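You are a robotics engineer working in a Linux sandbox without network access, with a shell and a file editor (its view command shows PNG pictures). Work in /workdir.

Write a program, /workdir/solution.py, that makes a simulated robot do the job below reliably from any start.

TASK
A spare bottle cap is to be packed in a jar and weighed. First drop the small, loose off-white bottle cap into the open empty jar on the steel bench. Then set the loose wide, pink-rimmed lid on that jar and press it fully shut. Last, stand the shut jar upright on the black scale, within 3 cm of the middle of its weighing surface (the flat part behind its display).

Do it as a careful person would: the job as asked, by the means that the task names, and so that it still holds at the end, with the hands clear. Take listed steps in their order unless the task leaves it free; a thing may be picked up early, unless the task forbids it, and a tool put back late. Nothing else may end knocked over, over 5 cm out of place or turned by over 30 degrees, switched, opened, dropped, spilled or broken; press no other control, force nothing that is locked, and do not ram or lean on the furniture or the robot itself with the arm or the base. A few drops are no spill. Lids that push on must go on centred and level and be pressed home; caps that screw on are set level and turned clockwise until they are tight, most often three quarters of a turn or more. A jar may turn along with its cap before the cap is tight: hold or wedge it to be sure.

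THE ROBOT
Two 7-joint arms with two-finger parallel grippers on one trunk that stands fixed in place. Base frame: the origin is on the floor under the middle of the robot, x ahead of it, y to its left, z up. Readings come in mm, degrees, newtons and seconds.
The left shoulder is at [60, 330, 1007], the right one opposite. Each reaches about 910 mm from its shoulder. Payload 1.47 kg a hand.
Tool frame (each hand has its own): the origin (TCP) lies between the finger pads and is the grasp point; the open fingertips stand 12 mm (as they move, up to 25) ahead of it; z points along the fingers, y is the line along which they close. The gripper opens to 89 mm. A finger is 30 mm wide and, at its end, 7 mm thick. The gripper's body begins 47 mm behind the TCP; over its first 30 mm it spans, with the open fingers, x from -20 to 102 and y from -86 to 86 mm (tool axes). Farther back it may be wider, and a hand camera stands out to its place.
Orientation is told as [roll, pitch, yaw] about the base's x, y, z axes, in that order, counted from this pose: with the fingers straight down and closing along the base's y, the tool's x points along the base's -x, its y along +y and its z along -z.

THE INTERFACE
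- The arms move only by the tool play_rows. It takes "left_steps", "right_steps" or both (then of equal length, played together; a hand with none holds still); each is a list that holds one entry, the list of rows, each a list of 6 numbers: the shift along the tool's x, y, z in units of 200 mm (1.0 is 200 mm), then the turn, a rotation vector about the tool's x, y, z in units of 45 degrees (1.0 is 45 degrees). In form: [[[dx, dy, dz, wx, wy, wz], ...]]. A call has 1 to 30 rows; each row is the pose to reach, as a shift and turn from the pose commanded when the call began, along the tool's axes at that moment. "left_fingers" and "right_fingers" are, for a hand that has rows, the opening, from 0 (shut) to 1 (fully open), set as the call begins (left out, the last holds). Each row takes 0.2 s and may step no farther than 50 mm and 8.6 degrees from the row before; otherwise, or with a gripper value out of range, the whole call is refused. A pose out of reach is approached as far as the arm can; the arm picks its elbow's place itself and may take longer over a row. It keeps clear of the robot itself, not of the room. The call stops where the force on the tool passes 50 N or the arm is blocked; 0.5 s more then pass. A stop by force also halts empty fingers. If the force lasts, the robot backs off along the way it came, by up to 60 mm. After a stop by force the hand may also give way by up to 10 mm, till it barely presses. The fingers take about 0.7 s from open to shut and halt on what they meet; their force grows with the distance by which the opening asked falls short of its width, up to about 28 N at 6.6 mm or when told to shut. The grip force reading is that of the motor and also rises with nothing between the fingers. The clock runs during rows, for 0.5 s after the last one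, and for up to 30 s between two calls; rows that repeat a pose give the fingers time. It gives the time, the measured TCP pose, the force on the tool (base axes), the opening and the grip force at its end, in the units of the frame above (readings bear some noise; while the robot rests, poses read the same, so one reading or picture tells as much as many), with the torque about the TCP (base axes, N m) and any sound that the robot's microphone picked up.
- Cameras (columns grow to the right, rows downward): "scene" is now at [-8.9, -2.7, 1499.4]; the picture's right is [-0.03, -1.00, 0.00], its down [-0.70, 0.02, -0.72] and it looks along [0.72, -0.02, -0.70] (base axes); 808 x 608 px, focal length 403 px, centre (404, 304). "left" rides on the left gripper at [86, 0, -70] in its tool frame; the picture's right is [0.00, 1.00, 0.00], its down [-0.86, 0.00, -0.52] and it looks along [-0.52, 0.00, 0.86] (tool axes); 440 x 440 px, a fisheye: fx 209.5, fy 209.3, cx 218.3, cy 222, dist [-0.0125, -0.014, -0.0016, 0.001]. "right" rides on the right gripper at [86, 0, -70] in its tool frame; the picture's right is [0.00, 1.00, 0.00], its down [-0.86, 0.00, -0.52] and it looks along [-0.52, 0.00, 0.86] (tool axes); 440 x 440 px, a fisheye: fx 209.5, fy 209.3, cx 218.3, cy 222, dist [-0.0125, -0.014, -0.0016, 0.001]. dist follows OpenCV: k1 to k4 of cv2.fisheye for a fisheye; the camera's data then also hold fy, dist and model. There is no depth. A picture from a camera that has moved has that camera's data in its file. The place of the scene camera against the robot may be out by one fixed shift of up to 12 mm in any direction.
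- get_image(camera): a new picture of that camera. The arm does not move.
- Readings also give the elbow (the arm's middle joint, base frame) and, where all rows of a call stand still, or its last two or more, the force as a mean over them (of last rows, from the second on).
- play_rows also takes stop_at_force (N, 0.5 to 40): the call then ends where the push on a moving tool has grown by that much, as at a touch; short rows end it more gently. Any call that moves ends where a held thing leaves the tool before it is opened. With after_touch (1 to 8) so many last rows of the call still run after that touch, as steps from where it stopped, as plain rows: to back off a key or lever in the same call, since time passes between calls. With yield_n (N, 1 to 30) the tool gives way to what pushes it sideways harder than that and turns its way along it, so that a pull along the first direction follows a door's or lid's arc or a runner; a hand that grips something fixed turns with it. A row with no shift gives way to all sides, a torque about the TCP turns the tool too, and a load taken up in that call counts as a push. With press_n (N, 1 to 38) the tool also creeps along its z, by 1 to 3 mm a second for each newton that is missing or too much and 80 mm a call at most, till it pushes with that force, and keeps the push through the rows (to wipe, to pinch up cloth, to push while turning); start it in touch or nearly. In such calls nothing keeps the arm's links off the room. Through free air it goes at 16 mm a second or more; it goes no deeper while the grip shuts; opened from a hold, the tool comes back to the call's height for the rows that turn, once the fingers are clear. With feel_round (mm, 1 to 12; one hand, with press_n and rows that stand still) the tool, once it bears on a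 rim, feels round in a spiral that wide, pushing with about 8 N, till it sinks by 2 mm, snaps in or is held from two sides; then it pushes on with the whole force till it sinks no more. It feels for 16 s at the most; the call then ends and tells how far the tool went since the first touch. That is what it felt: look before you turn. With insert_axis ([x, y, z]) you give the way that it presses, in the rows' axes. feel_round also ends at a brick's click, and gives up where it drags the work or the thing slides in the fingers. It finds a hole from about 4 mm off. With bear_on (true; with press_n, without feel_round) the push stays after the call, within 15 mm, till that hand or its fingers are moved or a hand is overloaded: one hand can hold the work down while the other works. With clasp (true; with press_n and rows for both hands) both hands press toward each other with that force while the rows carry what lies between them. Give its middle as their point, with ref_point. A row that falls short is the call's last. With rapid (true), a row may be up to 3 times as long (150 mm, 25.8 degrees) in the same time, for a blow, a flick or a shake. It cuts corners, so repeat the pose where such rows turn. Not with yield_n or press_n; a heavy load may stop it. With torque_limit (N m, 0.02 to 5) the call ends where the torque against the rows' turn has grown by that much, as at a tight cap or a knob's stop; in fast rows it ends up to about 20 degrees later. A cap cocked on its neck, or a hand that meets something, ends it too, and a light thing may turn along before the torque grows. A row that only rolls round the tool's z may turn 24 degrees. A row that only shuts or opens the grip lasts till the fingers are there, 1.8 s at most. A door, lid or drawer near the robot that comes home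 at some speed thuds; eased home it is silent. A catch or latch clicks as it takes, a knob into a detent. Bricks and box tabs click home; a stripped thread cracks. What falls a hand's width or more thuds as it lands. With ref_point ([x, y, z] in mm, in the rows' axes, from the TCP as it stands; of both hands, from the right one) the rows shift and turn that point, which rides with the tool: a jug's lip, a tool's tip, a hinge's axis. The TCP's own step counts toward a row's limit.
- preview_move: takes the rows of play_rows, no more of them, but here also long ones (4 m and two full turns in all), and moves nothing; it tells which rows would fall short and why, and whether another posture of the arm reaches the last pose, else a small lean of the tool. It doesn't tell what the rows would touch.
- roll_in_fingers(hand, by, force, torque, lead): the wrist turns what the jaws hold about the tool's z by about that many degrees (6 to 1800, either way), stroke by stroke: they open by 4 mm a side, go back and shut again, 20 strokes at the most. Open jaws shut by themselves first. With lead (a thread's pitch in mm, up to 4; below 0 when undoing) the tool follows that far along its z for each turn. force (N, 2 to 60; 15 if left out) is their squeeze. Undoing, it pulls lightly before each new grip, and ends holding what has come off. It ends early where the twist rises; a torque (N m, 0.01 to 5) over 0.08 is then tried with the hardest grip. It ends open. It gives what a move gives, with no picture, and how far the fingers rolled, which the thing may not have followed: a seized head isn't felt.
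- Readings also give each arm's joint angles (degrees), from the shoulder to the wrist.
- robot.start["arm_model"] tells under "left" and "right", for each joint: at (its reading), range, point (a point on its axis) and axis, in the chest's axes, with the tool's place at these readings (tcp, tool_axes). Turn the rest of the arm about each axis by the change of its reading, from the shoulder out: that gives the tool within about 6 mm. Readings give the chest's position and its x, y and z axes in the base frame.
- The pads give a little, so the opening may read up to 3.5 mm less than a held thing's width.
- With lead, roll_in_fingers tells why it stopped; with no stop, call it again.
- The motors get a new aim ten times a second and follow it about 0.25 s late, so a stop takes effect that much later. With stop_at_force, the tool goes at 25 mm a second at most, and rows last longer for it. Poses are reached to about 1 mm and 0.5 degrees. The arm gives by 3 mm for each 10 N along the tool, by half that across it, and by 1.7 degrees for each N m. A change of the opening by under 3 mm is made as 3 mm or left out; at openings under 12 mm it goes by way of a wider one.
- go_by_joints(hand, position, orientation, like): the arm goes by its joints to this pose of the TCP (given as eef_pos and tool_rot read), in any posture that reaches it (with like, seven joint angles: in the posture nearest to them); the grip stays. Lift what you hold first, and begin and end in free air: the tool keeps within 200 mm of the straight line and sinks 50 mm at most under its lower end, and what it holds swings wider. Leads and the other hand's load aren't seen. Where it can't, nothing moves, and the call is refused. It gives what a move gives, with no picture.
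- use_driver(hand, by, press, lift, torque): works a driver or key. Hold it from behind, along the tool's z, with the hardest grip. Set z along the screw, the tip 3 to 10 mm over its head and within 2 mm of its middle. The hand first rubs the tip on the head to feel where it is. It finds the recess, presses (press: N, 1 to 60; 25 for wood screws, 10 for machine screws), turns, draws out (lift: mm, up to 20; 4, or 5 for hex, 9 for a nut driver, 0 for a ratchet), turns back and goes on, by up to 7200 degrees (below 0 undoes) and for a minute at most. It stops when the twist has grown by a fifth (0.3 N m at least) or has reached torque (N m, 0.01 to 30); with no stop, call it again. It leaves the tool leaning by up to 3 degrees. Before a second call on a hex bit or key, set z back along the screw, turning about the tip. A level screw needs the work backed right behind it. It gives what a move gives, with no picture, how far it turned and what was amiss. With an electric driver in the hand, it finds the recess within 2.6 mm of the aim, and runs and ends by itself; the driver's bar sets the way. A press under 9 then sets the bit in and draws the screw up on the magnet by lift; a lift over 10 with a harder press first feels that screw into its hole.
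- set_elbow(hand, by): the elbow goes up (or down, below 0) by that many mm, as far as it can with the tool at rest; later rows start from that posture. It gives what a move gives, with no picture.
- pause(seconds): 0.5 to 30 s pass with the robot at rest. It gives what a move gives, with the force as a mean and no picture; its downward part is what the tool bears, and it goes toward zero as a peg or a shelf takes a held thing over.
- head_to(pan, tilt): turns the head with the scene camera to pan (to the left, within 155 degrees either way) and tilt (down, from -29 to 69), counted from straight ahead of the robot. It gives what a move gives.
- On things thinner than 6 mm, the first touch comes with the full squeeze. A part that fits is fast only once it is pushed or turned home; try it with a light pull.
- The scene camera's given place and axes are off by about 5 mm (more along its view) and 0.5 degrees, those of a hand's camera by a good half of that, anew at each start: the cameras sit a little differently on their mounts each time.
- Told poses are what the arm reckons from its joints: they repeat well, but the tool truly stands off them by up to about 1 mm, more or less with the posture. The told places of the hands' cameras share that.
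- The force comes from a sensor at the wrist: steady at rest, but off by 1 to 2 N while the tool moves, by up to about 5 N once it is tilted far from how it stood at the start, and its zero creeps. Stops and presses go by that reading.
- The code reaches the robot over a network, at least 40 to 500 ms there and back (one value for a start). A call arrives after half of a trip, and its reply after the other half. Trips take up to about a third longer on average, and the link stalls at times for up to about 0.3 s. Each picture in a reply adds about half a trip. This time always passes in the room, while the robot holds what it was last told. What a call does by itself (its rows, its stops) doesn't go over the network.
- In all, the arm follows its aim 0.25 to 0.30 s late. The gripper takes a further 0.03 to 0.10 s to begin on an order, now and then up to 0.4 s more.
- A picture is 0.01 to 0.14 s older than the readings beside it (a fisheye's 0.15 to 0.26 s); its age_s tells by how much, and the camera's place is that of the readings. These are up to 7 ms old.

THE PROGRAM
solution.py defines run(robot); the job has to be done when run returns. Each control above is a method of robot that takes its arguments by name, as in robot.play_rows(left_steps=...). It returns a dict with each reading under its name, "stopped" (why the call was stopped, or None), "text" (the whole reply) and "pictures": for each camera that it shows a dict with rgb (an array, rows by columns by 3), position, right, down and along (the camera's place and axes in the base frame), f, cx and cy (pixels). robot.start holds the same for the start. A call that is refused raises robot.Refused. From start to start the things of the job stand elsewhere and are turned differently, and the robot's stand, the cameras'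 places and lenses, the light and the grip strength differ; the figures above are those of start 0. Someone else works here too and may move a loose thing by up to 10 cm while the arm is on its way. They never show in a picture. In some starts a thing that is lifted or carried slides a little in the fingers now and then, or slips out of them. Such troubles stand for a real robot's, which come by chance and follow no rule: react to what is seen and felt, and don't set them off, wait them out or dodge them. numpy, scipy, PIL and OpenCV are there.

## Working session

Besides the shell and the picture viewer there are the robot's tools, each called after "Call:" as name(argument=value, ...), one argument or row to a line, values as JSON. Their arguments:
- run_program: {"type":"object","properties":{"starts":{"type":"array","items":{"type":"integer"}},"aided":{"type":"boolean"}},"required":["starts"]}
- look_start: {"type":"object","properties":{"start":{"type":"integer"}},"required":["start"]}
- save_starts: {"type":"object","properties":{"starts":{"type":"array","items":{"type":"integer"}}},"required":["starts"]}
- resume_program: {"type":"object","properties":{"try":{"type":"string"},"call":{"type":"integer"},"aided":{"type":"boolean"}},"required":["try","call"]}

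Start 0 reads:
clock: 0.0
left_eef_pos: [363.0, 146.3, 1152.5]
left_tool_rot: [0.0, 0.0, -0.1]
left_force: [0.0, 0.0, 0.0]
left_ft_torque: [0.0, 0.0, 0.0]
left_finger_gap: 88.8
left_gripper_force: 0.1
left_joint angles: [52.7, -22.6, -15.8, 107.5, -6.0, 94.3, -142.5]
left_elbow: [31.9, 391.1, 1297.1]
right_eef_pos: [429.8, -243.1, 1158.1]
right_tool_rot: [-0.2, 0.0, 0.0]
right_force: [0.0, 0.0, 0.0]
right_ft_torque: [0.0, 0.0, 0.0]
right_finger_gap: 88.8
right_gripper_force: 0.0
right_joint angles: [95.7, -38.2, -51.7, 100.0, -30.1, 104.1, -137.2]
right_elbow: [116.1, -481.1, 1257.0]
chest position: [0.1, 0.2, 1007.1]
chest axes: [[1.0, -0.0004, 0.0], [0.0004, 1.0, 0.0], [0.0, 0.0, 1.0]]
head pan, tilt: [-1.7, 44.2]
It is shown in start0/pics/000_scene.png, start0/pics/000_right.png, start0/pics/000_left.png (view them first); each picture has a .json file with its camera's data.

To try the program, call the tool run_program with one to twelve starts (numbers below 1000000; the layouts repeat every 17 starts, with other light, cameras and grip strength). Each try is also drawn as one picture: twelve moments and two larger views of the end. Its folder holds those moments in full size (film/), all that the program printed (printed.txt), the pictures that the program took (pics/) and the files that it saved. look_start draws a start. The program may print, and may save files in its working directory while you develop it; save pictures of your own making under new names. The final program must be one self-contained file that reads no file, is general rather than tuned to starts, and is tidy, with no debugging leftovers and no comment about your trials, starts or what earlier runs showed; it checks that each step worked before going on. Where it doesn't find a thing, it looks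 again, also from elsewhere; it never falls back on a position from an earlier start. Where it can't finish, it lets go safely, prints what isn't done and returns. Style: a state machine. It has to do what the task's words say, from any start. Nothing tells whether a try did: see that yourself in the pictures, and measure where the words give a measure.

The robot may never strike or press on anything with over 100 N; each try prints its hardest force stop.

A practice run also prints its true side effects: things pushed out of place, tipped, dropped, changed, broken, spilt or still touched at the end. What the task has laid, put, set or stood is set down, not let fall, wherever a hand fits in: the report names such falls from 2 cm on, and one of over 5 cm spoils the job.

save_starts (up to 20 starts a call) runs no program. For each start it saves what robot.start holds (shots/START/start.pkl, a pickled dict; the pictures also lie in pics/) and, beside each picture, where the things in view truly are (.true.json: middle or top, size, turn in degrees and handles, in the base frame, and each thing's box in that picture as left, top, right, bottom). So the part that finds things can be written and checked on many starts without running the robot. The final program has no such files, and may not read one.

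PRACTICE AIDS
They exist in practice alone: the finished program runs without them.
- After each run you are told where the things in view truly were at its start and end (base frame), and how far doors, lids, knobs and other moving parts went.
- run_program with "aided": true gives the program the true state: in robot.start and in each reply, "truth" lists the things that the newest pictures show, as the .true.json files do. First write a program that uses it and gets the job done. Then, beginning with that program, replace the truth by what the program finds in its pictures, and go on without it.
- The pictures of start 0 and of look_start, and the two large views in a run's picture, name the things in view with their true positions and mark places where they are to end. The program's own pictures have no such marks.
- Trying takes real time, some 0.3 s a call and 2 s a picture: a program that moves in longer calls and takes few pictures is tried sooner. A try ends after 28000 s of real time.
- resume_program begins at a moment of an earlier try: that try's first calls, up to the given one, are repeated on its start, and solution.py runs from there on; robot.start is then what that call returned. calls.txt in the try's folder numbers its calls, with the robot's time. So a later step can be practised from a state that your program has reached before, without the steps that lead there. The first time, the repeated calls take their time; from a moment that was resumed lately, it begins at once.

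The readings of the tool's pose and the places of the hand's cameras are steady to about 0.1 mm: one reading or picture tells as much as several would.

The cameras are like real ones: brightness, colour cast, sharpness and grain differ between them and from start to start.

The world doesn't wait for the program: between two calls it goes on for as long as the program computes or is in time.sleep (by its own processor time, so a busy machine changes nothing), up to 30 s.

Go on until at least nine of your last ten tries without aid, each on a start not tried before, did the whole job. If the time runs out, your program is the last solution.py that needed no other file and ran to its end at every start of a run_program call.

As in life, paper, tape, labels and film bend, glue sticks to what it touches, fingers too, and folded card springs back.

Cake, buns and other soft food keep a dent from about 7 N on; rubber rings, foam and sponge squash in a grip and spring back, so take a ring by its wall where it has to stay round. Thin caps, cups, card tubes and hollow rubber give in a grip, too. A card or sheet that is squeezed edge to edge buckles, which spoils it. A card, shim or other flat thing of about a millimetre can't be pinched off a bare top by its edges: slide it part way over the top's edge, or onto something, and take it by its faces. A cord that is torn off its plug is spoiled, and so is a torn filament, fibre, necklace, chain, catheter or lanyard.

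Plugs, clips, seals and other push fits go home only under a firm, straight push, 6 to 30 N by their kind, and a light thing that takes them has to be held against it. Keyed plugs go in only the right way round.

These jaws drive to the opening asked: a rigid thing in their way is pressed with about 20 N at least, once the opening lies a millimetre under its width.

```bash
cd /workdir; ls -laR . | head -50; cat start0/pics/*.json; nproc; free -g; python3 -c "import cv2, scipy, numpy, sys; print(cv2.__version__, scipy.__version__, numpy.__version__, sys.version)"
```

```text
.:
total 16
drwxr-xr-x  4 agent agent 4096 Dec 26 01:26 .
drwxr-xr-x 22 root  root  4096 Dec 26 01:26 ..
drwxr-xr-x  2 agent agent 4096 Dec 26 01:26 pics
drwxr-xr-x  3 agent agent 4096 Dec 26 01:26 start0

./pics:
total 8
drwxr-xr-x 2 agent agent 4096 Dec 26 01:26 .
drwxr-xr-x 4 agent agent 4096 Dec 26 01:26 ..

./start0:
total 12
drwxr-xr-x 3 agent agent 4096 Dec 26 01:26 .
drwxr-xr-x 4 agent agent 4096 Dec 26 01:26 ..
drwxr-xr-x 2 agent agent 4096 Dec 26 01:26 pics

./start0/pics:
total 988
drwxr-xr-x 2 agent agent   4096 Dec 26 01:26 .
drwxr-xr-x 3 agent agent   4096 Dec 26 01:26 ..
-rw-r--r-- 1 agent agent    268 Jan  1  1970 000_left.json
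-rw-r--r-- 1 agent agent 205764 Jan  1  1970 000_left.png
-rw-r--r-- 1 agent agent    271 Jan  1  1970 000_right.json
-rw-r--r-- 1 agent agent 215729 Jan  1  1970 000_right.png
-rw-r--r-- 1 agent agent    194 Jan  1  1970 000_scene.json
-rw-r--r-- 1 agent agent 563361 Jan  1  1970 000_scene.png
{"position": [276.5, 146.4, 1222.4], "right": [-0.0002, 1.0, 0.0001], "down": [0.8562, 0.0001, 0.5166], "along": [0.5166, 0.0002, -0.8562], "f": 209.5, "cx": 218.3, "cy": 222.0, "fy": 209.3, "dist": [-0.0125, -0.014, -0.0016, 0.001], "model": "fisheye", "age_s": 0.23}{"position": [343.5, -242.0, 1228.8], "right": [-0.002, 1.0, -0.0029], "down": [0.8564, 0.0032, 0.5163], "along": [0.5163, -0.0014, -0.8564], "f": 209.5, "cx": 218.3, "cy": 222.0, "fy": 209.3, "dist": [-0.0125, -0.014, -0.0016, 0.001], "model": "fisheye", "age_s": 0.215}{"position": [-8.9, -2.7, 1499.4], "right": [-0.0301, -0.9995, 0.0], "down": [-0.6966, 0.021, -0.7171], "along": [0.7168, -0.0216, -0.6969], "f": 402.8, "cx": 404.0, "cy": 304.0, "age_s": 0.032}2
               total        used        free      shared  buff/cache   available
Mem:               3           0           3           0           0           3
Swap:              0           0           0
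4.12.0 1.16.1 2.3.5 3.13.15 (main, Aug  5 2026, 12:25:43) [GCC 15.3.0]
```

View /workdir/start0/pics/000_scene.png

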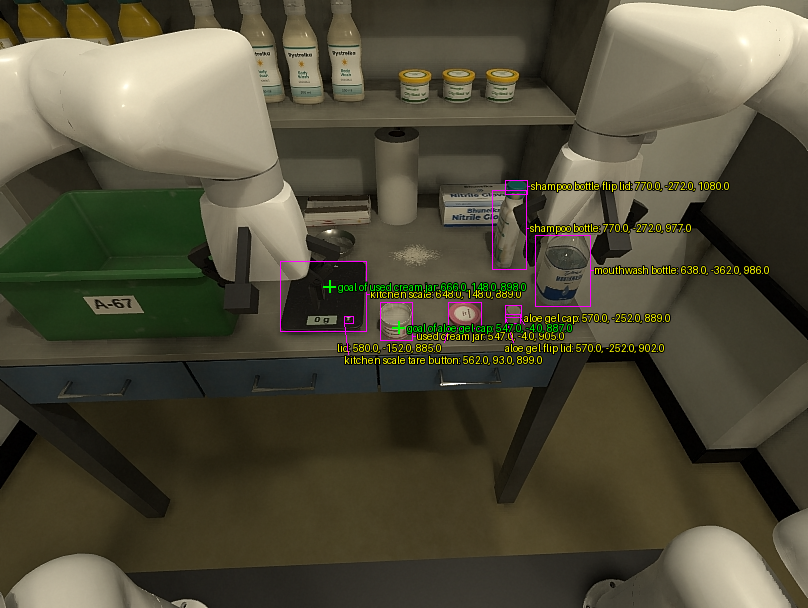

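View /workdir/start0/pics/000_right.png

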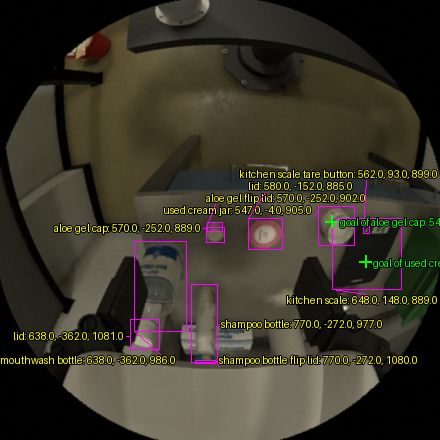

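View /workdir/start0/pics/000_left.png

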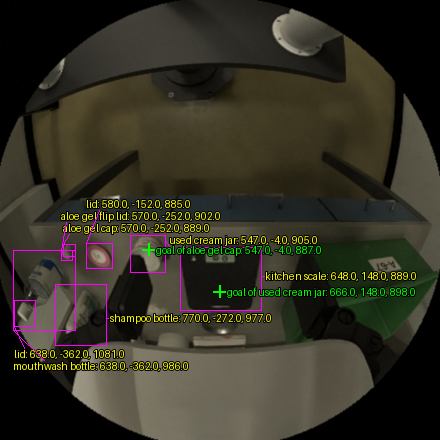

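Call:
save_starts(
  starts=[0,1,2,3,4,5,6,7,8,9,10,11,12,13,14,15,16],
)

```text
shots/0: start.pkl, pics/000_scene.true.json, pics/000_right.true.json, pics/000_left.true.json
shots/1: start.pkl, pics/000_scene.true.json, pics/000_right.true.json, pics/000_left.true.json
shots/2: start.pkl, pics/000_scene.true.json, pics/000_right.true.json, pics/000_left.true.json
shots/3: start.pkl, pics/000_scene.true.json, pics/000_right.true.json, pics/000_left.true.json
shots/4: start.pkl, pics/000_scene.true.json, pics/000_right.true.json, pics/000_left.true.json
shots/5: start.pkl, pics/000_scene.true.json, pics/000_right.true.json, pics/000_left.true.json
shots/6: start.pkl, pics/000_scene.true.json, pics/000_right.true.json, pics/000_left.true.json
shots/7: start.pkl, pics/000_scene.true.json, pics/000_right.true.json, pics/000_left.true.json
shots/8: start.pkl, pics/000_scene.true.json, pics/000_right.true.json, pics/000_left.true.json
shots/9: start.pkl, pics/000_scene.true.json, pics/000_right.true.json, pics/000_left.true.json
shots/10: start.pkl, pics/000_scene.true.json, pics/000_right.true.json, pics/000_left.true.json
shots/11: start.pkl, pics/000_scene.true.json, pics/000_right.true.json, pics/000_left.true.json
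shots/12: start.pkl, pics/000_scene.true.json, pics/000_right.true.json, pics/000_left.true.json
shots/13: start.pkl, pics/000_scene.true.json, pics/000_right.true.json, pics/000_left.true.json
shots/14: start.pkl, pics/000_scene.true.json, pics/000_right.true.json, pics/000_left.true.json
shots/15: start.pkl, pics/000_scene.true.json, pics/000_right.true.json, pics/000_left.true.json
shots/16: start.pkl, pics/000_scene.true.json, pics/000_right.true.json, pics/000_left.true.json
```

```bash
cd /workdir; ls -R shots/0; cat shots/0/pics/000_scene.true.json; python3 -c "
import pickle
d=pickle.load(open('shots/0/start.pkl','rb'))
for k,v in d.items():
    if k=='pictures':
        for c,p in v.items(): print(c,{a:(b if a!='rgb' else b.shape) for a,b in p.items()})
    else: print(k,repr(v))
"
```

```text
shots/0:
pics
start.pkl

shots/0/pics:
000_left.json
000_left.png
000_left.true.json
000_right.json
000_right.png
000_right.true.json
000_scene.json
000_scene.png
000_scene.true.json
{"time_s": 0.0, "things": [{"name": "aloe gel cap", "centre": [570.0, -252.0, 889.0], "size": [31.0, 30.0, 18.0], "yaw": 180.0, "tilt": 0, "foot_top_z": [880.0, 898.0], "box": [505, 314, 520, 323]}, {"name": "used cream jar", "centre": [547.0, -4.0, 905.0], "size": [64.0, 64.0, 49.0], "yaw": -95.0, "tilt": 0, "foot_top_z": [880.0, 929.0], "box": [380, 302, 412, 340]}, {"name": "kitchen scale pan", "top": [666.0, 148.0, 898.0], "size": [146.0, 140.0], "yaw": -90.0}, {"name": "lid", "centre": [638.0, -362.0, 1081.0], "size": [38.0, 38.0, 30.0], "yaw": -85.0, "tilt": 0, "foot_top_z": [1066.0, 1096.0]}, {"name": "aloe gel flip lid", "centre": [570.0, -252.0, 902.0], "handles": [[570.0, -237.0, 901.0]], "moves": "turns", "axis": [1.0, 0.0, 0.0], "pivot": [570.0, -267.0, 899.0], "now": -0.0, "shut_open":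 [0.0, 150.0], "box": [505, 305, 521, 317]}, {"name": "mouthwash bottle", "centre": [638.0, -362.0, 986.0], "size": [76.0, 76.0, 213.0], "yaw": -85.0, "tilt": 0, "foot_top_z": [880.0, 1093.0], "box": [535, 235, 590, 306]}, {"name": "lid", "centre": [580.0, -152.0, 885.0], "size": [72.0, 72.0, 10.0], "yaw": 180.0, "tilt": 0, "foot_top_z": [880.0, 889.0], "box": [448, 302, 481, 328]}, {"name": "kitchen scale tare button", "centre": [562.0, 93.0, 899.0], "handles": [[562.0, 93.0, 901.0]], "moves": "slides", "axis": [0.0, 0.0, -1.0], "now": -0.0, "shut_open": [0.0, 2.0], "box": [344, 316, 353, 323]}, {"name": "shampoo bottle flip lid", "centre": [770.0, -272.0, 1080.0], "handles": [[770.0, -250.0, 1076.0]], "moves": "turns", "axis": [1.0, 0.0, 0.0], "pivot": [770.0, -293.0, 1076.0], "now": -0.0, "shut_open": [0.0, 150.0], "box": [505, 180, 527, 194]}, {"name": "kitchen scale", "centre": [648.0, 148.0, 889.0], "size": [170.0, 220.0, 18.0], "yaw": -90.0, "tilt": 0, "foot_top_z": [880.0, 898.0], "box": [280, 261, 366, 331]}, {"name": "shampoo bottle", "centre": [770.0, -272.0, 977.0], "size": [76.0, 44.0, 195.0], "yaw": 180.0, "tilt": 0, "foot_top_z": [880.0, 1075.0], "box": [492, 190, 526, 269]}]}stopped None
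text 'clock: 0.0\nleft_eef_pos: [363.0, 146.3, 1152.5]\nleft_tool_rot: [0.0, 0.0, -0.1]\nleft_force: [0.0, 0.0, 0.0]\nleft_ft_torque: [0.0, 0.0, 0.0]\nleft_finger_gap: 88.8\nleft_gripper_force: 0.1\nleft_joint angles: [52.7, -22.6, -15.8, 107.5, -6.0, 94.3, -142.5]\nleft_elbow: [31.9, 391.1, 1297.1]\nright_eef_pos: [429.8, -243.1, 1158.1]\nright_tool_rot: [-0.2, 0.0, 0.0]\nright_force: [0.0, 0.0, 0.0]\nright_ft_torque: [0.0, 0.0, 0.0]\nright_finger_gap: 88.8\nright_gripper_force: 0.0\nright_joint angles: [95.7, -38.2, -51.7, 100.0, -30.1, 104.1, -137.2]\nright_elbow: [116.1, -481.1, 1257.0]\nchest position: [0.1, 0.2, 1007.1]\nchest axes: [[1.0, -0.0004, 0.0], [0.0004, 1.0, 0.0], [0.0, 0.0, 1.0]]\nhead pan, tilt: [-1.7, 44.2]'
clock 0.0
left_eef_pos [363.0, 146.3, 1152.5]
left_tool_rot [0.0, 0.0, -0.1]
left_force [0.0, 0.0, 0.0]
left_ft_torque [0.0, 0.0, 0.0]
left_finger_gap 88.8
left_gripper_force 0.1
left_joint angles [52.7, -22.6, -15.8, 107.5, -6.0, 94.3, -142.5]
left_elbow [31.9, 391.1, 1297.1]
right_eef_pos [429.8, -243.1, 1158.1]
right_tool_rot [-0.2, 0.0, 0.0]
right_force [0.0, 0.0, 0.0]
right_ft_torque [0.0, 0.0, 0.0]
right_finger_gap 88.8
right_gripper_force 0.0
right_joint angles [95.7, -38.2, -51.7, 100.0, -30.1, 104.1, -137.2]
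right_elbow [116.1, -481.1, 1257.0]
chest position [0.1, 0.2, 1007.1]
chest axes [[1.0, -0.0004, 0.0], [0.0004, 1.0, 0.0], [0.0, 0.0, 1.0]]
head pan, tilt [-1.7, 44.2]
scene {'position': array([  -8.9,   -2.7, 1499.4]), 'right': array([-0.0301, -0.9995,  0.    ]), 'down': array([-0.6966,  0.021 , -0.7171]), 'along': array([ 0.7168, -0.0216, -0.6969]), 'f': 402.8, 'cx': 404.0, 'cy': 304.0, 'age_s': 0.032, 'rgb': (608, 808, 3)}
right {'position': array([ 343.5, -242. , 1228.8]), 'right': array([-0.002 ,  1.    , -0.0029]), 'down': array([0.8564, 0.0032, 0.5163]), 'along': array([ 0.5163, -0.0014, -0.8564]), 'f': 209.5, 'cx': 218.3, 'cy': 222.0, 'fy': 209.3, 'dist': array([-0.0125, -0.014 , -0.0016,  0.001 ]), 'model': 'fisheye', 'age_s': 0.215, 'rgb': (440, 440, 3)}
left {'position': array([ 276.5,  146.4, 1222.4]), 'right': array([-2.e-04,  1.e+00,  1.e-04]), 'down': array([8.562e-01, 1.000e-04, 5.166e-01]), 'along': array([ 5.166e-01,  2.000e-04, -8.562e-01]), 'f': 209.5, 'cx': 218.3, 'cy': 222.0, 'fy': 209.3, 'dist': array([-0.0125, -0.014 , -0.0016,  0.001 ]), 'model': 'fisheye', 'age_s': 0.23, 'rgb': (440, 440, 3)}
arm_model {'left': {'at': [52.68, -22.59, -15.85, 107.52, -6.02, 94.25, -142.51], 'range': [[-175.0, 175.0], [-116.0, 118.0], [-175.0, 175.0], [-3.0, 181.0], [-175.0, 175.0], [-95.0, 178.0], [-175.0, 175.0]], 'point': [[60.0, 330.0, 0.0], [60.0, 330.0, 0.0], [-8.2, 419.5, 270.5], [31.4, 391.1, 289.9], [302.7, 192.9, 392.2], [302.7, 192.9, 392.2], [362.9, 146.6, 295.3]], 'axis': [[0.0, 0.0, -1.0], [0.7953, 0.6062, 0.0], [0.2329, -0.3055, -0.9233], [0.6122, 0.7837, -0.1049], [-0.7907, 0.6077, -0.0743], [0.6094, 0.7929, -0.0002], [0.0, 0.0003, 1.0]], 'slides': [False, False, False, False, False, False, False], 'tcp': [362.9, 146.5, 145.5], 'tool_axes': [[-1.0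, 0.001, 0.0], [0.001, 1.0, -0.0003], [0.0, -0.0003, -1.0]]}, 'right': {'at': [95.71, -38.17, -51.71, 99.95, -30.1, 104.12, -137.15], 'range': [[-175.0, 175.0], [-116.0, 118.0], [-175.0, 175.0], [-3.0, 181.0], [-175.0, 175.0], [-95.0, 178.0], [-175.0, 175.0]], 'point': [[60.0, -330.0, 0.0], [60.0, -330.0, 0.0], [78.0, -510.2, 230.4], [116.5, -480.6, 250.5], [374.4, -293.7, 398.2], [374.4, -293.7, 398.2], [430.0, -242.3, 301.0]], 'axis': [[0.0, 0.0, 1.0], [-0.995, -0.0996, 0.0], [0.0615, -0.6149, 0.7862], [-0.678, 0.5523, 0.485], [0.7108, 0.6607, 0.2413], [-0.6805, 0.7327, -0.0019], [-0.0008, -0.0033, -1.0]], 'slides': [False, False, False, False, False, False, False], 'tcp': [429.9, -242.8, 151.2], 'tool_axes': [[-1.0, -0.0006, 0.0008], [-0.0006, 1.0, -0.0033], [-0.0008, -0.0033, -1.0]]}}
```

```bash
cd /workdir; python3 -c "
import pickle,json
for s in range(17):
    d=pickle.load(open(f'shots/{s}/start.pkl','rb'))
    print('---',s,d['left_eef_pos'],d['left_tool_rot'],d['right_eef_pos'],d['right_tool_rot'],d['head pan, tilt'],d['chest position'],d['pictures']['scene']['position'],d['pictures']['scene']['f'])
    T={}
    for c in ['scene','left','right']:
        for t in json.load(open(f'shots/{s}/pics/000_{c}.true.json'))['things']:
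            T[(t['name'],tuple(t.get('centre',t.get('top'))))]=t
    for k,t in sorted(T.items()):
        print('   ',k,t.get('size'),t.get('yaw'),t.get('tilt'),t.get('foot_top_z'))
"
python3 -c "
import cv2,numpy as np
ims=[cv2.imread(f'/workdir/shots/{s}/pics/000_scene.png') for s in range(17)]
for k in range(0,17,4):
    sub=ims[k:k+4]
    while len(sub)<4: sub.append(np.zeros_like(ims[0]))
    cv2.imwrite(f'/workdir/pics/m{k}.png',np.vstack([np.hstack(sub[:2]),np.hstack(sub[2:])]))
"
```

```text
--- 0 [363.0, 146.3, 1152.5] [0.0, 0.0, -0.1] [429.8, -243.1, 1158.1] [-0.2, 0.0, 0.0] [-1.7, 44.2] [0.1, 0.2, 1007.1] [  -8.9   -2.7 1499.4] 402.8
    ('aloe gel cap', (570.0, -252.0, 889.0)) [31.0, 30.0, 18.0] 180.0 0 [880.0, 898.0]
    ('aloe gel flip lid', (570.0, -252.0, 902.0)) None None None None
    ('kitchen scale', (648.0, 148.0, 889.0)) [170.0, 220.0, 18.0] -90.0 0 [880.0, 898.0]
    ('kitchen scale pan', (666.0, 148.0, 898.0)) [146.0, 140.0] -90.0 None None
    ('kitchen scale tare button', (562.0, 93.0, 899.0)) None None None None
    ('lid', (580.0, -152.0, 885.0)) [72.0, 72.0, 10.0] 180.0 0 [880.0, 889.0]
    ('lid', (638.0, -362.0, 1081.0)) [38.0, 38.0, 30.0] -85.0 0 [1066.0, 1096.0]
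    ('mouthwash bottle', (638.0, -362.0, 986.0)) [76.0, 76.0, 213.0] -85.0 0 [880.0, 1093.0]
    ('shampoo bottle', (770.0, -272.0, 977.0)) [76.0, 44.0, 195.0] 180.0 0 [880.0, 1075.0]
    ('shampoo bottle flip lid', (770.0, -272.0, 1080.0)) None None None None
    ('used cream jar', (547.0, -4.0, 905.0)) [64.0, 64.0, 49.0] -95.0 0 [880.0, 929.0]
--- 1 [381.6, 87.1, 1142.0] [0.1, -0.1, -0.1] [337.3, -198.6, 1230.7] [0.1, 0.0, 0.0] [-14.9, 55.3] [-0.1, 0.0, 1007.1] [ -24.1  -20.7 1482.4] 360.9
    ('aloe gel cap', (570.0, -260.0, 889.0)) [31.0, 30.0, 18.0] 180.0 0 [880.0, 898.0]
    ('aloe gel flip lid', (570.0, -260.0, 902.0)) None None None None
    ('kitchen scale', (648.0, 140.0, 889.0)) [170.0, 220.0, 18.0] -90.0 0 [880.0, 898.0]
    ('kitchen scale pan', (666.0, 140.0, 898.0)) [146.0, 140.0] -90.0 None None
    ('kitchen scale tare button', (562.0, 85.0, 899.0)) None None None None
    ('lid', (580.0, -160.0, 885.0)) [72.0, 72.0, 10.0] 180.0 0 [880.0, 889.0]
    ('lid', (638.0, -370.0, 1081.0)) [38.0, 38.0, 30.0] -85.0 0 [1066.0, 1096.0]
    ('mouthwash bottle', (638.0, -370.0, 986.0)) [76.0, 76.0, 213.0] -85.0 0 [880.0, 1093.0]
    ('used cream jar', (585.0, -23.0, 905.0)) [64.0, 64.0, 49.0] -134.0 0 [880.0, 929.0]
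--- 2 [375.1, 112.5, 1146.9] [0.0, 0.1, 0.0] [351.7, -172.7, 1200.1] [0.0, -0.1, -0.1] [-1.3, 46.1] [-0.1, -0.1, 1007.0] [ -10.8   -2.  1496.4] 389.7
    ('aloe gel cap', (570.0, -289.0, 889.0)) [31.0, 30.0, 18.0] 180.0 0 [880.0, 898.0]
    ('aloe gel flip lid', (570.0, -289.0, 902.0)) None None None None
    ('kitchen scale', (648.0, 111.0, 889.0)) [170.0, 220.0, 18.0] -90.0 0 [880.0, 898.0]
    ('kitchen scale pan', (666.0, 111.0, 898.0)) [146.0, 140.0] -90.0 None None
    ('kitchen scale tare button', (562.0, 56.0, 899.0)) None None None None
    ('lid', (580.0, -189.0, 885.0)) [72.0, 72.0, 10.0] 180.0 0 [880.0, 889.0]
    ('lid', (638.0, -399.0, 1081.0)) [38.0, 38.0, 30.0] -85.0 0 [1066.0, 1096.0]
    ('mouthwash bottle', (638.0, -399.0, 986.0)) [76.0, 76.0, 213.0] -85.0 0 [880.0, 1093.0]
    ('used cream jar', (618.0, -31.0, 905.0)) [64.0, 64.0, 49.0] -109.0 0 [880.0, 929.0]
--- 3 [347.9, 181.5, 1211.0] [0.0, -0.1, 0.0] [372.9, -121.5, 1218.8] [-0.1, 0.0, -0.1] [3.1, 48.7] [-0.1, -0.1, 1007.0] [ -13.6    4.8 1492.2] 341.2
    ('aloe gel cap', (620.0, -221.0, 889.0)) [31.0, 30.0, 18.0] 180.0 0 [880.0, 898.0]
    ('aloe gel flip lid', (620.0, -221.0, 902.0)) None None None None
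    ('kitchen scale pan', (716.0, 179.0, 898.0)) [146.0, 140.0] -90.0 None None
    ('kitchen scale tare button', (612.0, 124.0, 899.0)) None None None None
    ('lid', (630.0, -121.0, 885.0)) [72.0, 72.0, 10.0] 180.0 0 [880.0, 889.0]
    ('lid', (688.0, -331.0, 1081.0)) [38.0, 38.0, 30.0] -85.0 0 [1066.0, 1096.0]
    ('used cream jar', (631.0, 42.0, 905.0)) [64.0, 64.0, 49.0] 175.0 0 [880.0, 929.0]
--- 4 [382.4, 83.9, 1197.0] [0.0, 0.0, 0.0] [334.5, -203.0, 1236.7] [0.0, 0.0, -0.1] [1.1, 40.6] [-0.1, -0.2, 1007.1] [  -5.6    1.9 1505.2] 387.7
    ('aloe gel cap', (570.0, -299.0, 889.0)) [31.0, 30.0, 18.0] 180.0 0 [880.0, 898.0]
    ('aloe gel flip lid', (570.0, -299.0, 902.0)) None None None None
    ('kitchen scale', (648.0, 101.0, 889.0)) [170.0, 220.0, 18.0] -90.0 0 [880.0, 898.0]
    ('kitchen scale pan', (666.0, 101.0, 898.0)) [146.0, 140.0] -90.0 None None
    ('kitchen scale tare button', (562.0, 46.0, 899.0)) None None None None
    ('lid', (580.0, -199.0, 885.0)) [72.0, 72.0, 10.0] 180.0 0 [880.0, 889.0]
    ('lid', (638.0, -409.0, 1081.0)) [38.0, 38.0, 30.0] -85.0 0 [1066.0, 1096.0]
    ('used cream jar', (622.0, -97.0, 905.0)) [64.0, 64.0, 49.0] 53.0 0 [880.0, 929.0]
--- 5 [385.5, 67.0, 1180.8] [0.0, 0.0, -0.1] [315.9, -231.9, 1209.1] [0.1, 0.0, -0.1] [-1.0, 33.5] [0.0, 0.1, 1006.9] [-2.0000e-01 -1.9000e+00  1.5176e+03] 403.8
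    ('aloe gel cap', (570.0, -321.0, 889.0)) [31.0, 30.0, 18.0] 180.0 0 [880.0, 898.0]
    ('aloe gel flip lid', (570.0, -321.0, 902.0)) None None None None
    ('kitchen scale', (648.0, 79.0, 889.0)) [170.0, 220.0, 18.0] -90.0 0 [880.0, 898.0]
    ('kitchen scale pan', (666.0, 79.0, 898.0)) [146.0, 140.0] -90.0 None None
    ('kitchen scale tare button', (562.0, 24.0, 899.0)) None None None None
    ('lid', (580.0, -221.0, 885.0)) [72.0, 72.0, 10.0] 180.0 0 [880.0, 889.0]
    ('lid', (638.0, -431.0, 1081.0)) [38.0, 38.0, 30.0] -85.0 0 [1066.0, 1096.0]
    ('used cream jar', (616.0, -78.0, 905.0)) [64.0, 64.0, 49.0] 116.0 0 [880.0, 929.0]
--- 6 [382.7, 80.7, 1171.0] [-0.1, 0.0, -0.1] [333.3, -204.9, 1180.7] [0.0, 0.0, 0.0] [12.0, 45.7] [0.1, 0.1, 1007.0] [ -12.4   19.1 1497. ] 322.8
    ('aloe gel cap', (620.0, -243.0, 889.0)) [31.0, 30.0, 18.0] 180.0 0 [880.0, 898.0]
    ('aloe gel flip lid', (620.0, -243.0, 902.0)) None None None None
    ('kitchen scale', (698.0, 157.0, 889.0)) [170.0, 220.0, 18.0] -90.0 0 [880.0, 898.0]
    ('kitchen scale pan', (716.0, 157.0, 898.0)) [146.0, 140.0] -90.0 None None
    ('lid', (630.0, -143.0, 885.0)) [72.0, 72.0, 10.0] 180.0 0 [880.0, 889.0]
    ('lid', (688.0, -353.0, 1081.0)) [38.0, 38.0, 30.0] -85.0 0 [1066.0, 1096.0]
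    ('mouthwash bottle', (688.0, -353.0, 986.0)) [76.0, 76.0, 213.0] -85.0 0 [880.0, 1093.0]
    ('used cream jar', (591.0, -49.0, 905.0)) [64.0, 64.0, 49.0] 127.0 0 [880.0, 929.0]
--- 7 [364.6, 144.0, 1224.2] [0.0, 0.0, 0.0] [375.5, -112.7, 1158.4] [0.0, -0.1, 0.0] [-7.0, 34.7] [-0.1, 0.1, 1006.9] [  -1.7  -12.4 1515.5] 380.1
    ('aloe gel cap', (663.0, -160.0, 889.0)) [31.0, 30.0, 18.0] 180.0 0 [880.0, 898.0]
    ('aloe gel flip lid', (663.0, -160.0, 902.0)) None None None None
    ('kitchen scale pan', (759.0, 240.0, 898.0)) [146.0, 140.0] -90.0 None None
    ('kitchen scale tare button', (655.0, 185.0, 899.0)) None None None None
    ('lid', (673.0, -60.0, 885.0)) [72.0, 72.0, 10.0] 180.0 0 [880.0, 889.0]
    ('lid', (731.0, -270.0, 1081.0)) [38.0, 38.0, 30.0] -85.0 0 [1066.0, 1096.0]
    ('mouthwash bottle', (731.0, -270.0, 986.0)) [76.0, 76.0, 213.0] -85.0 0 [880.0, 1093.0]
    ('used cream jar', (676.0, 37.0, 905.0)) [64.0, 64.0, 49.0] -80.0 0 [880.0, 929.0]
--- 8 [376.2, 108.0, 1206.6] [-0.1, 0.0, -0.1] [344.5, -185.2, 1234.2] [0.1, 0.0, 0.0] [9.3, 50.3] [0.2, 0.1, 1006.9] [ -16.5   14.1 1489.8] 330.9
    ('aloe gel cap', (570.0, -295.0, 889.0)) [31.0, 30.0, 18.0] 180.0 0 [880.0, 898.0]
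    ('aloe gel flip lid', (570.0, -295.0, 902.0)) None None None None
    ('kitchen scale', (648.0, 105.0, 889.0)) [170.0, 220.0, 18.0] -90.0 0 [880.0, 898.0]
    ('kitchen scale pan', (666.0, 105.0, 898.0)) [146.0, 140.0] -90.0 None None
    ('kitchen scale tare button', (562.0, 50.0, 899.0)) None None None None
    ('lid', (580.0, -195.0, 885.0)) [72.0, 72.0, 10.0] 180.0 0 [880.0, 889.0]
    ('lid', (638.0, -405.0, 1081.0)) [38.0, 38.0, 30.0] -85.0 0 [1066.0, 1096.0]
    ('used cream jar', (583.0, -52.0, 905.0)) [64.0, 64.0, 49.0] 33.0 0 [880.0, 929.0]
--- 9 [382.2, 83.9, 1200.5] [0.1, 0.0, 0.0] [352.4, -169.3, 1225.7] [0.0, 0.0, 0.0] [-11.7, 54.0] [-0.2, -0.0, 1007.0] [ -21.5  -16.7 1484.3] 358.2
    ('aloe gel cap', (570.0, -255.0, 889.0)) [31.0, 30.0, 18.0] 180.0 0 [880.0, 898.0]
    ('aloe gel flip lid', (570.0, -255.0, 902.0)) None None None None
    ('kitchen scale', (648.0, 145.0, 889.0)) [170.0, 220.0, 18.0] -90.0 0 [880.0, 898.0]
    ('kitchen scale pan', (666.0, 145.0, 898.0)) [146.0, 140.0] -90.0 None None
    ('kitchen scale tare button', (562.0, 90.0, 899.0)) None None None None
    ('lid', (580.0, -155.0, 885.0)) [72.0, 72.0, 10.0] 180.0 0 [880.0, 889.0]
    ('lid', (638.0, -365.0, 1081.0)) [38.0, 38.0, 30.0] -85.0 0 [1066.0, 1096.0]
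    ('mouthwash bottle', (638.0, -365.0, 986.0)) [76.0, 76.0, 213.0] -85.0 0 [880.0, 1093.0]
    ('used cream jar', (608.0, -28.0, 905.0)) [64.0, 64.0, 49.0] 84.0 0 [880.0, 929.0]
--- 10 [377.8, 104.4, 1199.5] [-0.1, -0.1, 0.0] [332.5, -207.2, 1224.3] [0.1, -0.1, -0.1] [-1.9, 33.5] [0.1, 0.0, 1006.9] [-3.0000e-01 -3.4000e+00  1.5175e+03] 326.0
    ('aloe gel cap', (570.0, -325.0, 889.0)) [31.0, 30.0, 18.0] 180.0 0 [880.0, 898.0]
    ('aloe gel flip lid', (570.0, -325.0, 902.0)) None None None None
    ('kitchen scale', (648.0, 75.0, 889.0)) [170.0, 220.0, 18.0] -90.0 0 [880.0, 898.0]
    ('kitchen scale pan', (666.0, 75.0, 898.0)) [146.0, 140.0] -90.0 None None
    ('kitchen scale tare button', (562.0, 20.0, 899.0)) None None None None
    ('lid', (580.0, -225.0, 885.0)) [72.0, 72.0, 10.0] 180.0 0 [880.0, 889.0]
    ('lid', (638.0, -435.0, 1081.0)) [38.0, 38.0, 30.0] -85.0 0 [1066.0, 1096.0]
    ('used cream jar', (615.0, -69.0, 905.0)) [64.0, 64.0, 49.0] -26.0 0 [880.0, 929.0]
--- 11 [387.0, 60.4, 1214.5] [0.0, 0.0, 0.0] [323.7, -219.8, 1195.5] [0.0, 0.0, 0.0] [0.0, 43.8] [0.2, 0.1, 1007.0] [  -8.5    0.  1500. ] 311.9
    ('aloe gel cap', (570.0, -287.0, 889.0)) [31.0, 30.0, 18.0] 180.0 0 [880.0, 898.0]
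    ('aloe gel flip lid', (570.0, -287.0, 902.0)) None None None None
    ('kitchen scale', (648.0, 113.0, 889.0)) [170.0, 220.0, 18.0] -90.0 0 [880.0, 898.0]
    ('kitchen scale pan', (666.0, 113.0, 898.0)) [146.0, 140.0] -90.0 None None
    ('lid', (580.0, -187.0, 885.0)) [72.0, 72.0, 10.0] 180.0 0 [880.0, 889.0]
    ('lid', (638.0, -397.0, 1081.0)) [38.0, 38.0, 30.0] -85.0 0 [1066.0, 1096.0]
    ('mouthwash bottle', (638.0, -397.0, 986.0)) [76.0, 76.0, 213.0] -85.0 0 [880.0, 1093.0]
    ('used cream jar', (590.0, -94.0, 905.0)) [64.0, 64.0, 49.0] -97.0 0 [880.0, 929.0]
--- 12 [359.2, 156.2, 1206.3] [0.0, 0.0, 0.0] [355.9, -162.9, 1185.2] [-0.1, -0.1, -0.1] [0.8, 52.0] [-0.1, 0.0, 1006.9] [-1.7300e+01  1.2000e+00  1.4871e+03] 340.2
    ('aloe gel cap', (520.0, -210.0, 889.0)) [31.0, 30.0, 18.0] 180.0 0 [880.0, 898.0]
    ('aloe gel flip lid', (520.0, -210.0, 902.0)) None None None None
    ('kitchen scale', (598.0, 190.0, 889.0)) [170.0, 220.0, 18.0] -90.0 0 [880.0, 898.0]
    ('kitchen scale pan', (616.0, 190.0, 898.0)) [146.0, 140.0] -90.0 None None
    ('kitchen scale tare button', (512.0, 135.0, 899.0)) None None None None
    ('lid', (530.0, -110.0, 885.0)) [72.0, 72.0, 10.0] 180.0 0 [880.0, 889.0]
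    ('lid', (588.0, -320.0, 1081.0)) [38.0, 38.0, 30.0] -85.0 0 [1066.0, 1096.0]
    ('mouthwash bottle', (588.0, -320.0, 986.0)) [76.0, 76.0, 213.0] -85.0 0 [880.0, 1093.0]
    ('shampoo bottle', (720.0, -230.0, 977.0)) [76.0, 44.0, 195.0] 180.0 0 [880.0, 1075.0]
    ('shampoo bottle flip lid', (720.0, -230.0, 1080.0)) None None None None
    ('used cream jar', (560.0, 12.0, 905.0)) [64.0, 64.0, 49.0] 157.0 0 [880.0, 929.0]
--- 13 [353.9, 166.9, 1184.8] [-0.1, 0.1, -0.1] [373.2, -118.8, 1177.7] [0.0, 0.0, 0.0] [-9.8, 52.6] [-0.0, 0.1, 1007.1] [ -19.3  -14.3 1486.3] 309.6
    ('aloe gel cap', (571.0, -160.0, 889.0)) [31.0, 30.0, 18.0] 180.0 0 [880.0, 898.0]
    ('aloe gel flip lid', (571.0, -160.0, 902.0)) None None None None
    ('kitchen scale', (649.0, 240.0, 889.0)) [170.0, 220.0, 18.0] -90.0 0 [880.0, 898.0]
    ('kitchen scale pan', (667.0, 240.0, 898.0)) [146.0, 140.0] -90.0 None None
    ('kitchen scale tare button', (563.0, 185.0, 899.0)) None None None None
    ('lid', (581.0, -60.0, 885.0)) [72.0, 72.0, 10.0] 180.0 0 [880.0, 889.0]
    ('lid', (639.0, -270.0, 1081.0)) [38.0, 38.0, 30.0] -85.0 0 [1066.0, 1096.0]
    ('mouthwash bottle', (639.0, -270.0, 986.0)) [76.0, 76.0, 213.0] -85.0 0 [880.0, 1093.0]
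    ('shampoo bottle flip lid', (771.0, -180.0, 1080.0)) None None None None
    ('used cream jar', (613.0, 69.0, 905.0)) [64.0, 64.0, 49.0] 69.0 0 [880.0, 929.0]
--- 14 [376.7, 106.5, 1240.9] [0.0, 0.0, 0.0] [342.8, -189.6, 1214.6] [0.0, 0.0, -0.1] [-6.5, 46.4] [-0.2, -0.0, 1007.1] [ -11.7  -10.3 1495.8] 391.7
    ('aloe gel cap', (570.0, -238.0, 889.0)) [31.0, 30.0, 18.0] 180.0 0 [880.0, 898.0]
    ('aloe gel flip lid', (570.0, -238.0, 902.0)) None None None None
    ('kitchen scale', (648.0, 162.0, 889.0)) [170.0, 220.0, 18.0] -90.0 0 [880.0, 898.0]
    ('kitchen scale pan', (666.0, 162.0, 898.0)) [146.0, 140.0] -90.0 None None
    ('kitchen scale tare button', (562.0, 107.0, 899.0)) None None None None
    ('lid', (580.0, -138.0, 885.0)) [72.0, 72.0, 10.0] 180.0 0 [880.0, 889.0]
    ('lid', (638.0, -348.0, 1081.0)) [38.0, 38.0, 30.0] -85.0 0 [1066.0, 1096.0]
    ('mouthwash bottle', (638.0, -348.0, 986.0)) [76.0, 76.0, 213.0] -85.0 0 [880.0, 1093.0]
    ('used cream jar', (628.0, -9.0, 905.0)) [64.0, 64.0, 49.0] -48.0 0 [880.0, 929.0]
--- 15 [365.9, 139.4, 1198.4] [0.0, 0.0, -0.1] [362.5, -148.5, 1210.3] [0.0, 0.0, -0.1] [4.7, 43.9] [0.1, 0.1, 1007.0] [  -8.9    7.7 1500. ] 347.9
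    ('aloe gel cap', (570.0, -177.0, 889.0)) [31.0, 30.0, 18.0] 180.0 0 [880.0, 898.0]
    ('aloe gel flip lid', (570.0, -177.0, 902.0)) None None None None
    ('kitchen scale', (648.0, 223.0, 889.0)) [170.0, 220.0, 18.0] -90.0 0 [880.0, 898.0]
    ('kitchen scale pan', (666.0, 223.0, 898.0)) [146.0, 140.0] -90.0 None None
    ('kitchen scale tare button', (562.0, 168.0, 899.0)) None None None None
    ('lid', (580.0, -77.0, 885.0)) [72.0, 72.0, 10.0] 180.0 0 [880.0, 889.0]
    ('lid', (638.0, -287.0, 1081.0)) [38.0, 38.0, 30.0] -85.0 0 [1066.0, 1096.0]
    ('mouthwash bottle', (638.0, -287.0, 986.0)) [76.0, 76.0, 213.0] -85.0 0 [880.0, 1093.0]
    ('shampoo bottle flip lid', (770.0, -197.0, 1080.0)) None None None None
    ('used cream jar', (591.0, 64.0, 905.0)) [64.0, 64.0, 49.0] 82.0 0 [880.0, 929.0]
--- 16 [380.9, 92.0, 1148.4] [0.0, 0.0, 0.0] [413.7, -299.7, 1192.0] [0.0, 0.0, 0.0] [4.8, 53.0] [-0.1, 0.1, 1007.0] [ -18.9    6.9 1485.7] 370.9
    ('aloe gel cap', (570.0, -300.0, 889.0)) [31.0, 30.0, 18.0] 180.0 0 [880.0, 898.0]
    ('aloe gel flip lid', (570.0, -300.0, 902.0)) None None None None
    ('kitchen scale', (648.0, 100.0, 889.0)) [170.0, 220.0, 18.0] -90.0 0 [880.0, 898.0]
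    ('kitchen scale pan', (666.0, 100.0, 898.0)) [146.0, 140.0] -90.0 None None
    ('kitchen scale tare button', (562.0, 45.0, 899.0)) None None None None
    ('lid', (580.0, -200.0, 885.0)) [72.0, 72.0, 10.0] 180.0 0 [880.0, 889.0]
    ('lid', (638.0, -410.0, 1081.0)) [38.0, 38.0, 30.0] -85.0 0 [1066.0, 1096.0]
    ('mouthwash bottle', (638.0, -410.0, 986.0)) [76.0, 76.0, 213.0] -85.0 0 [880.0, 1093.0]
    ('shampoo bottle', (770.0, -320.0, 977.0)) [76.0, 44.0, 195.0] 180.0 0 [880.0, 1075.0]
    ('shampoo bottle flip lid', (770.0, -320.0, 1080.0)) None None None None
    ('used cream jar', (633.0, -87.0, 905.0)) [64.0, 64.0, 49.0] 43.0 0 [880.0, 929.0]
```

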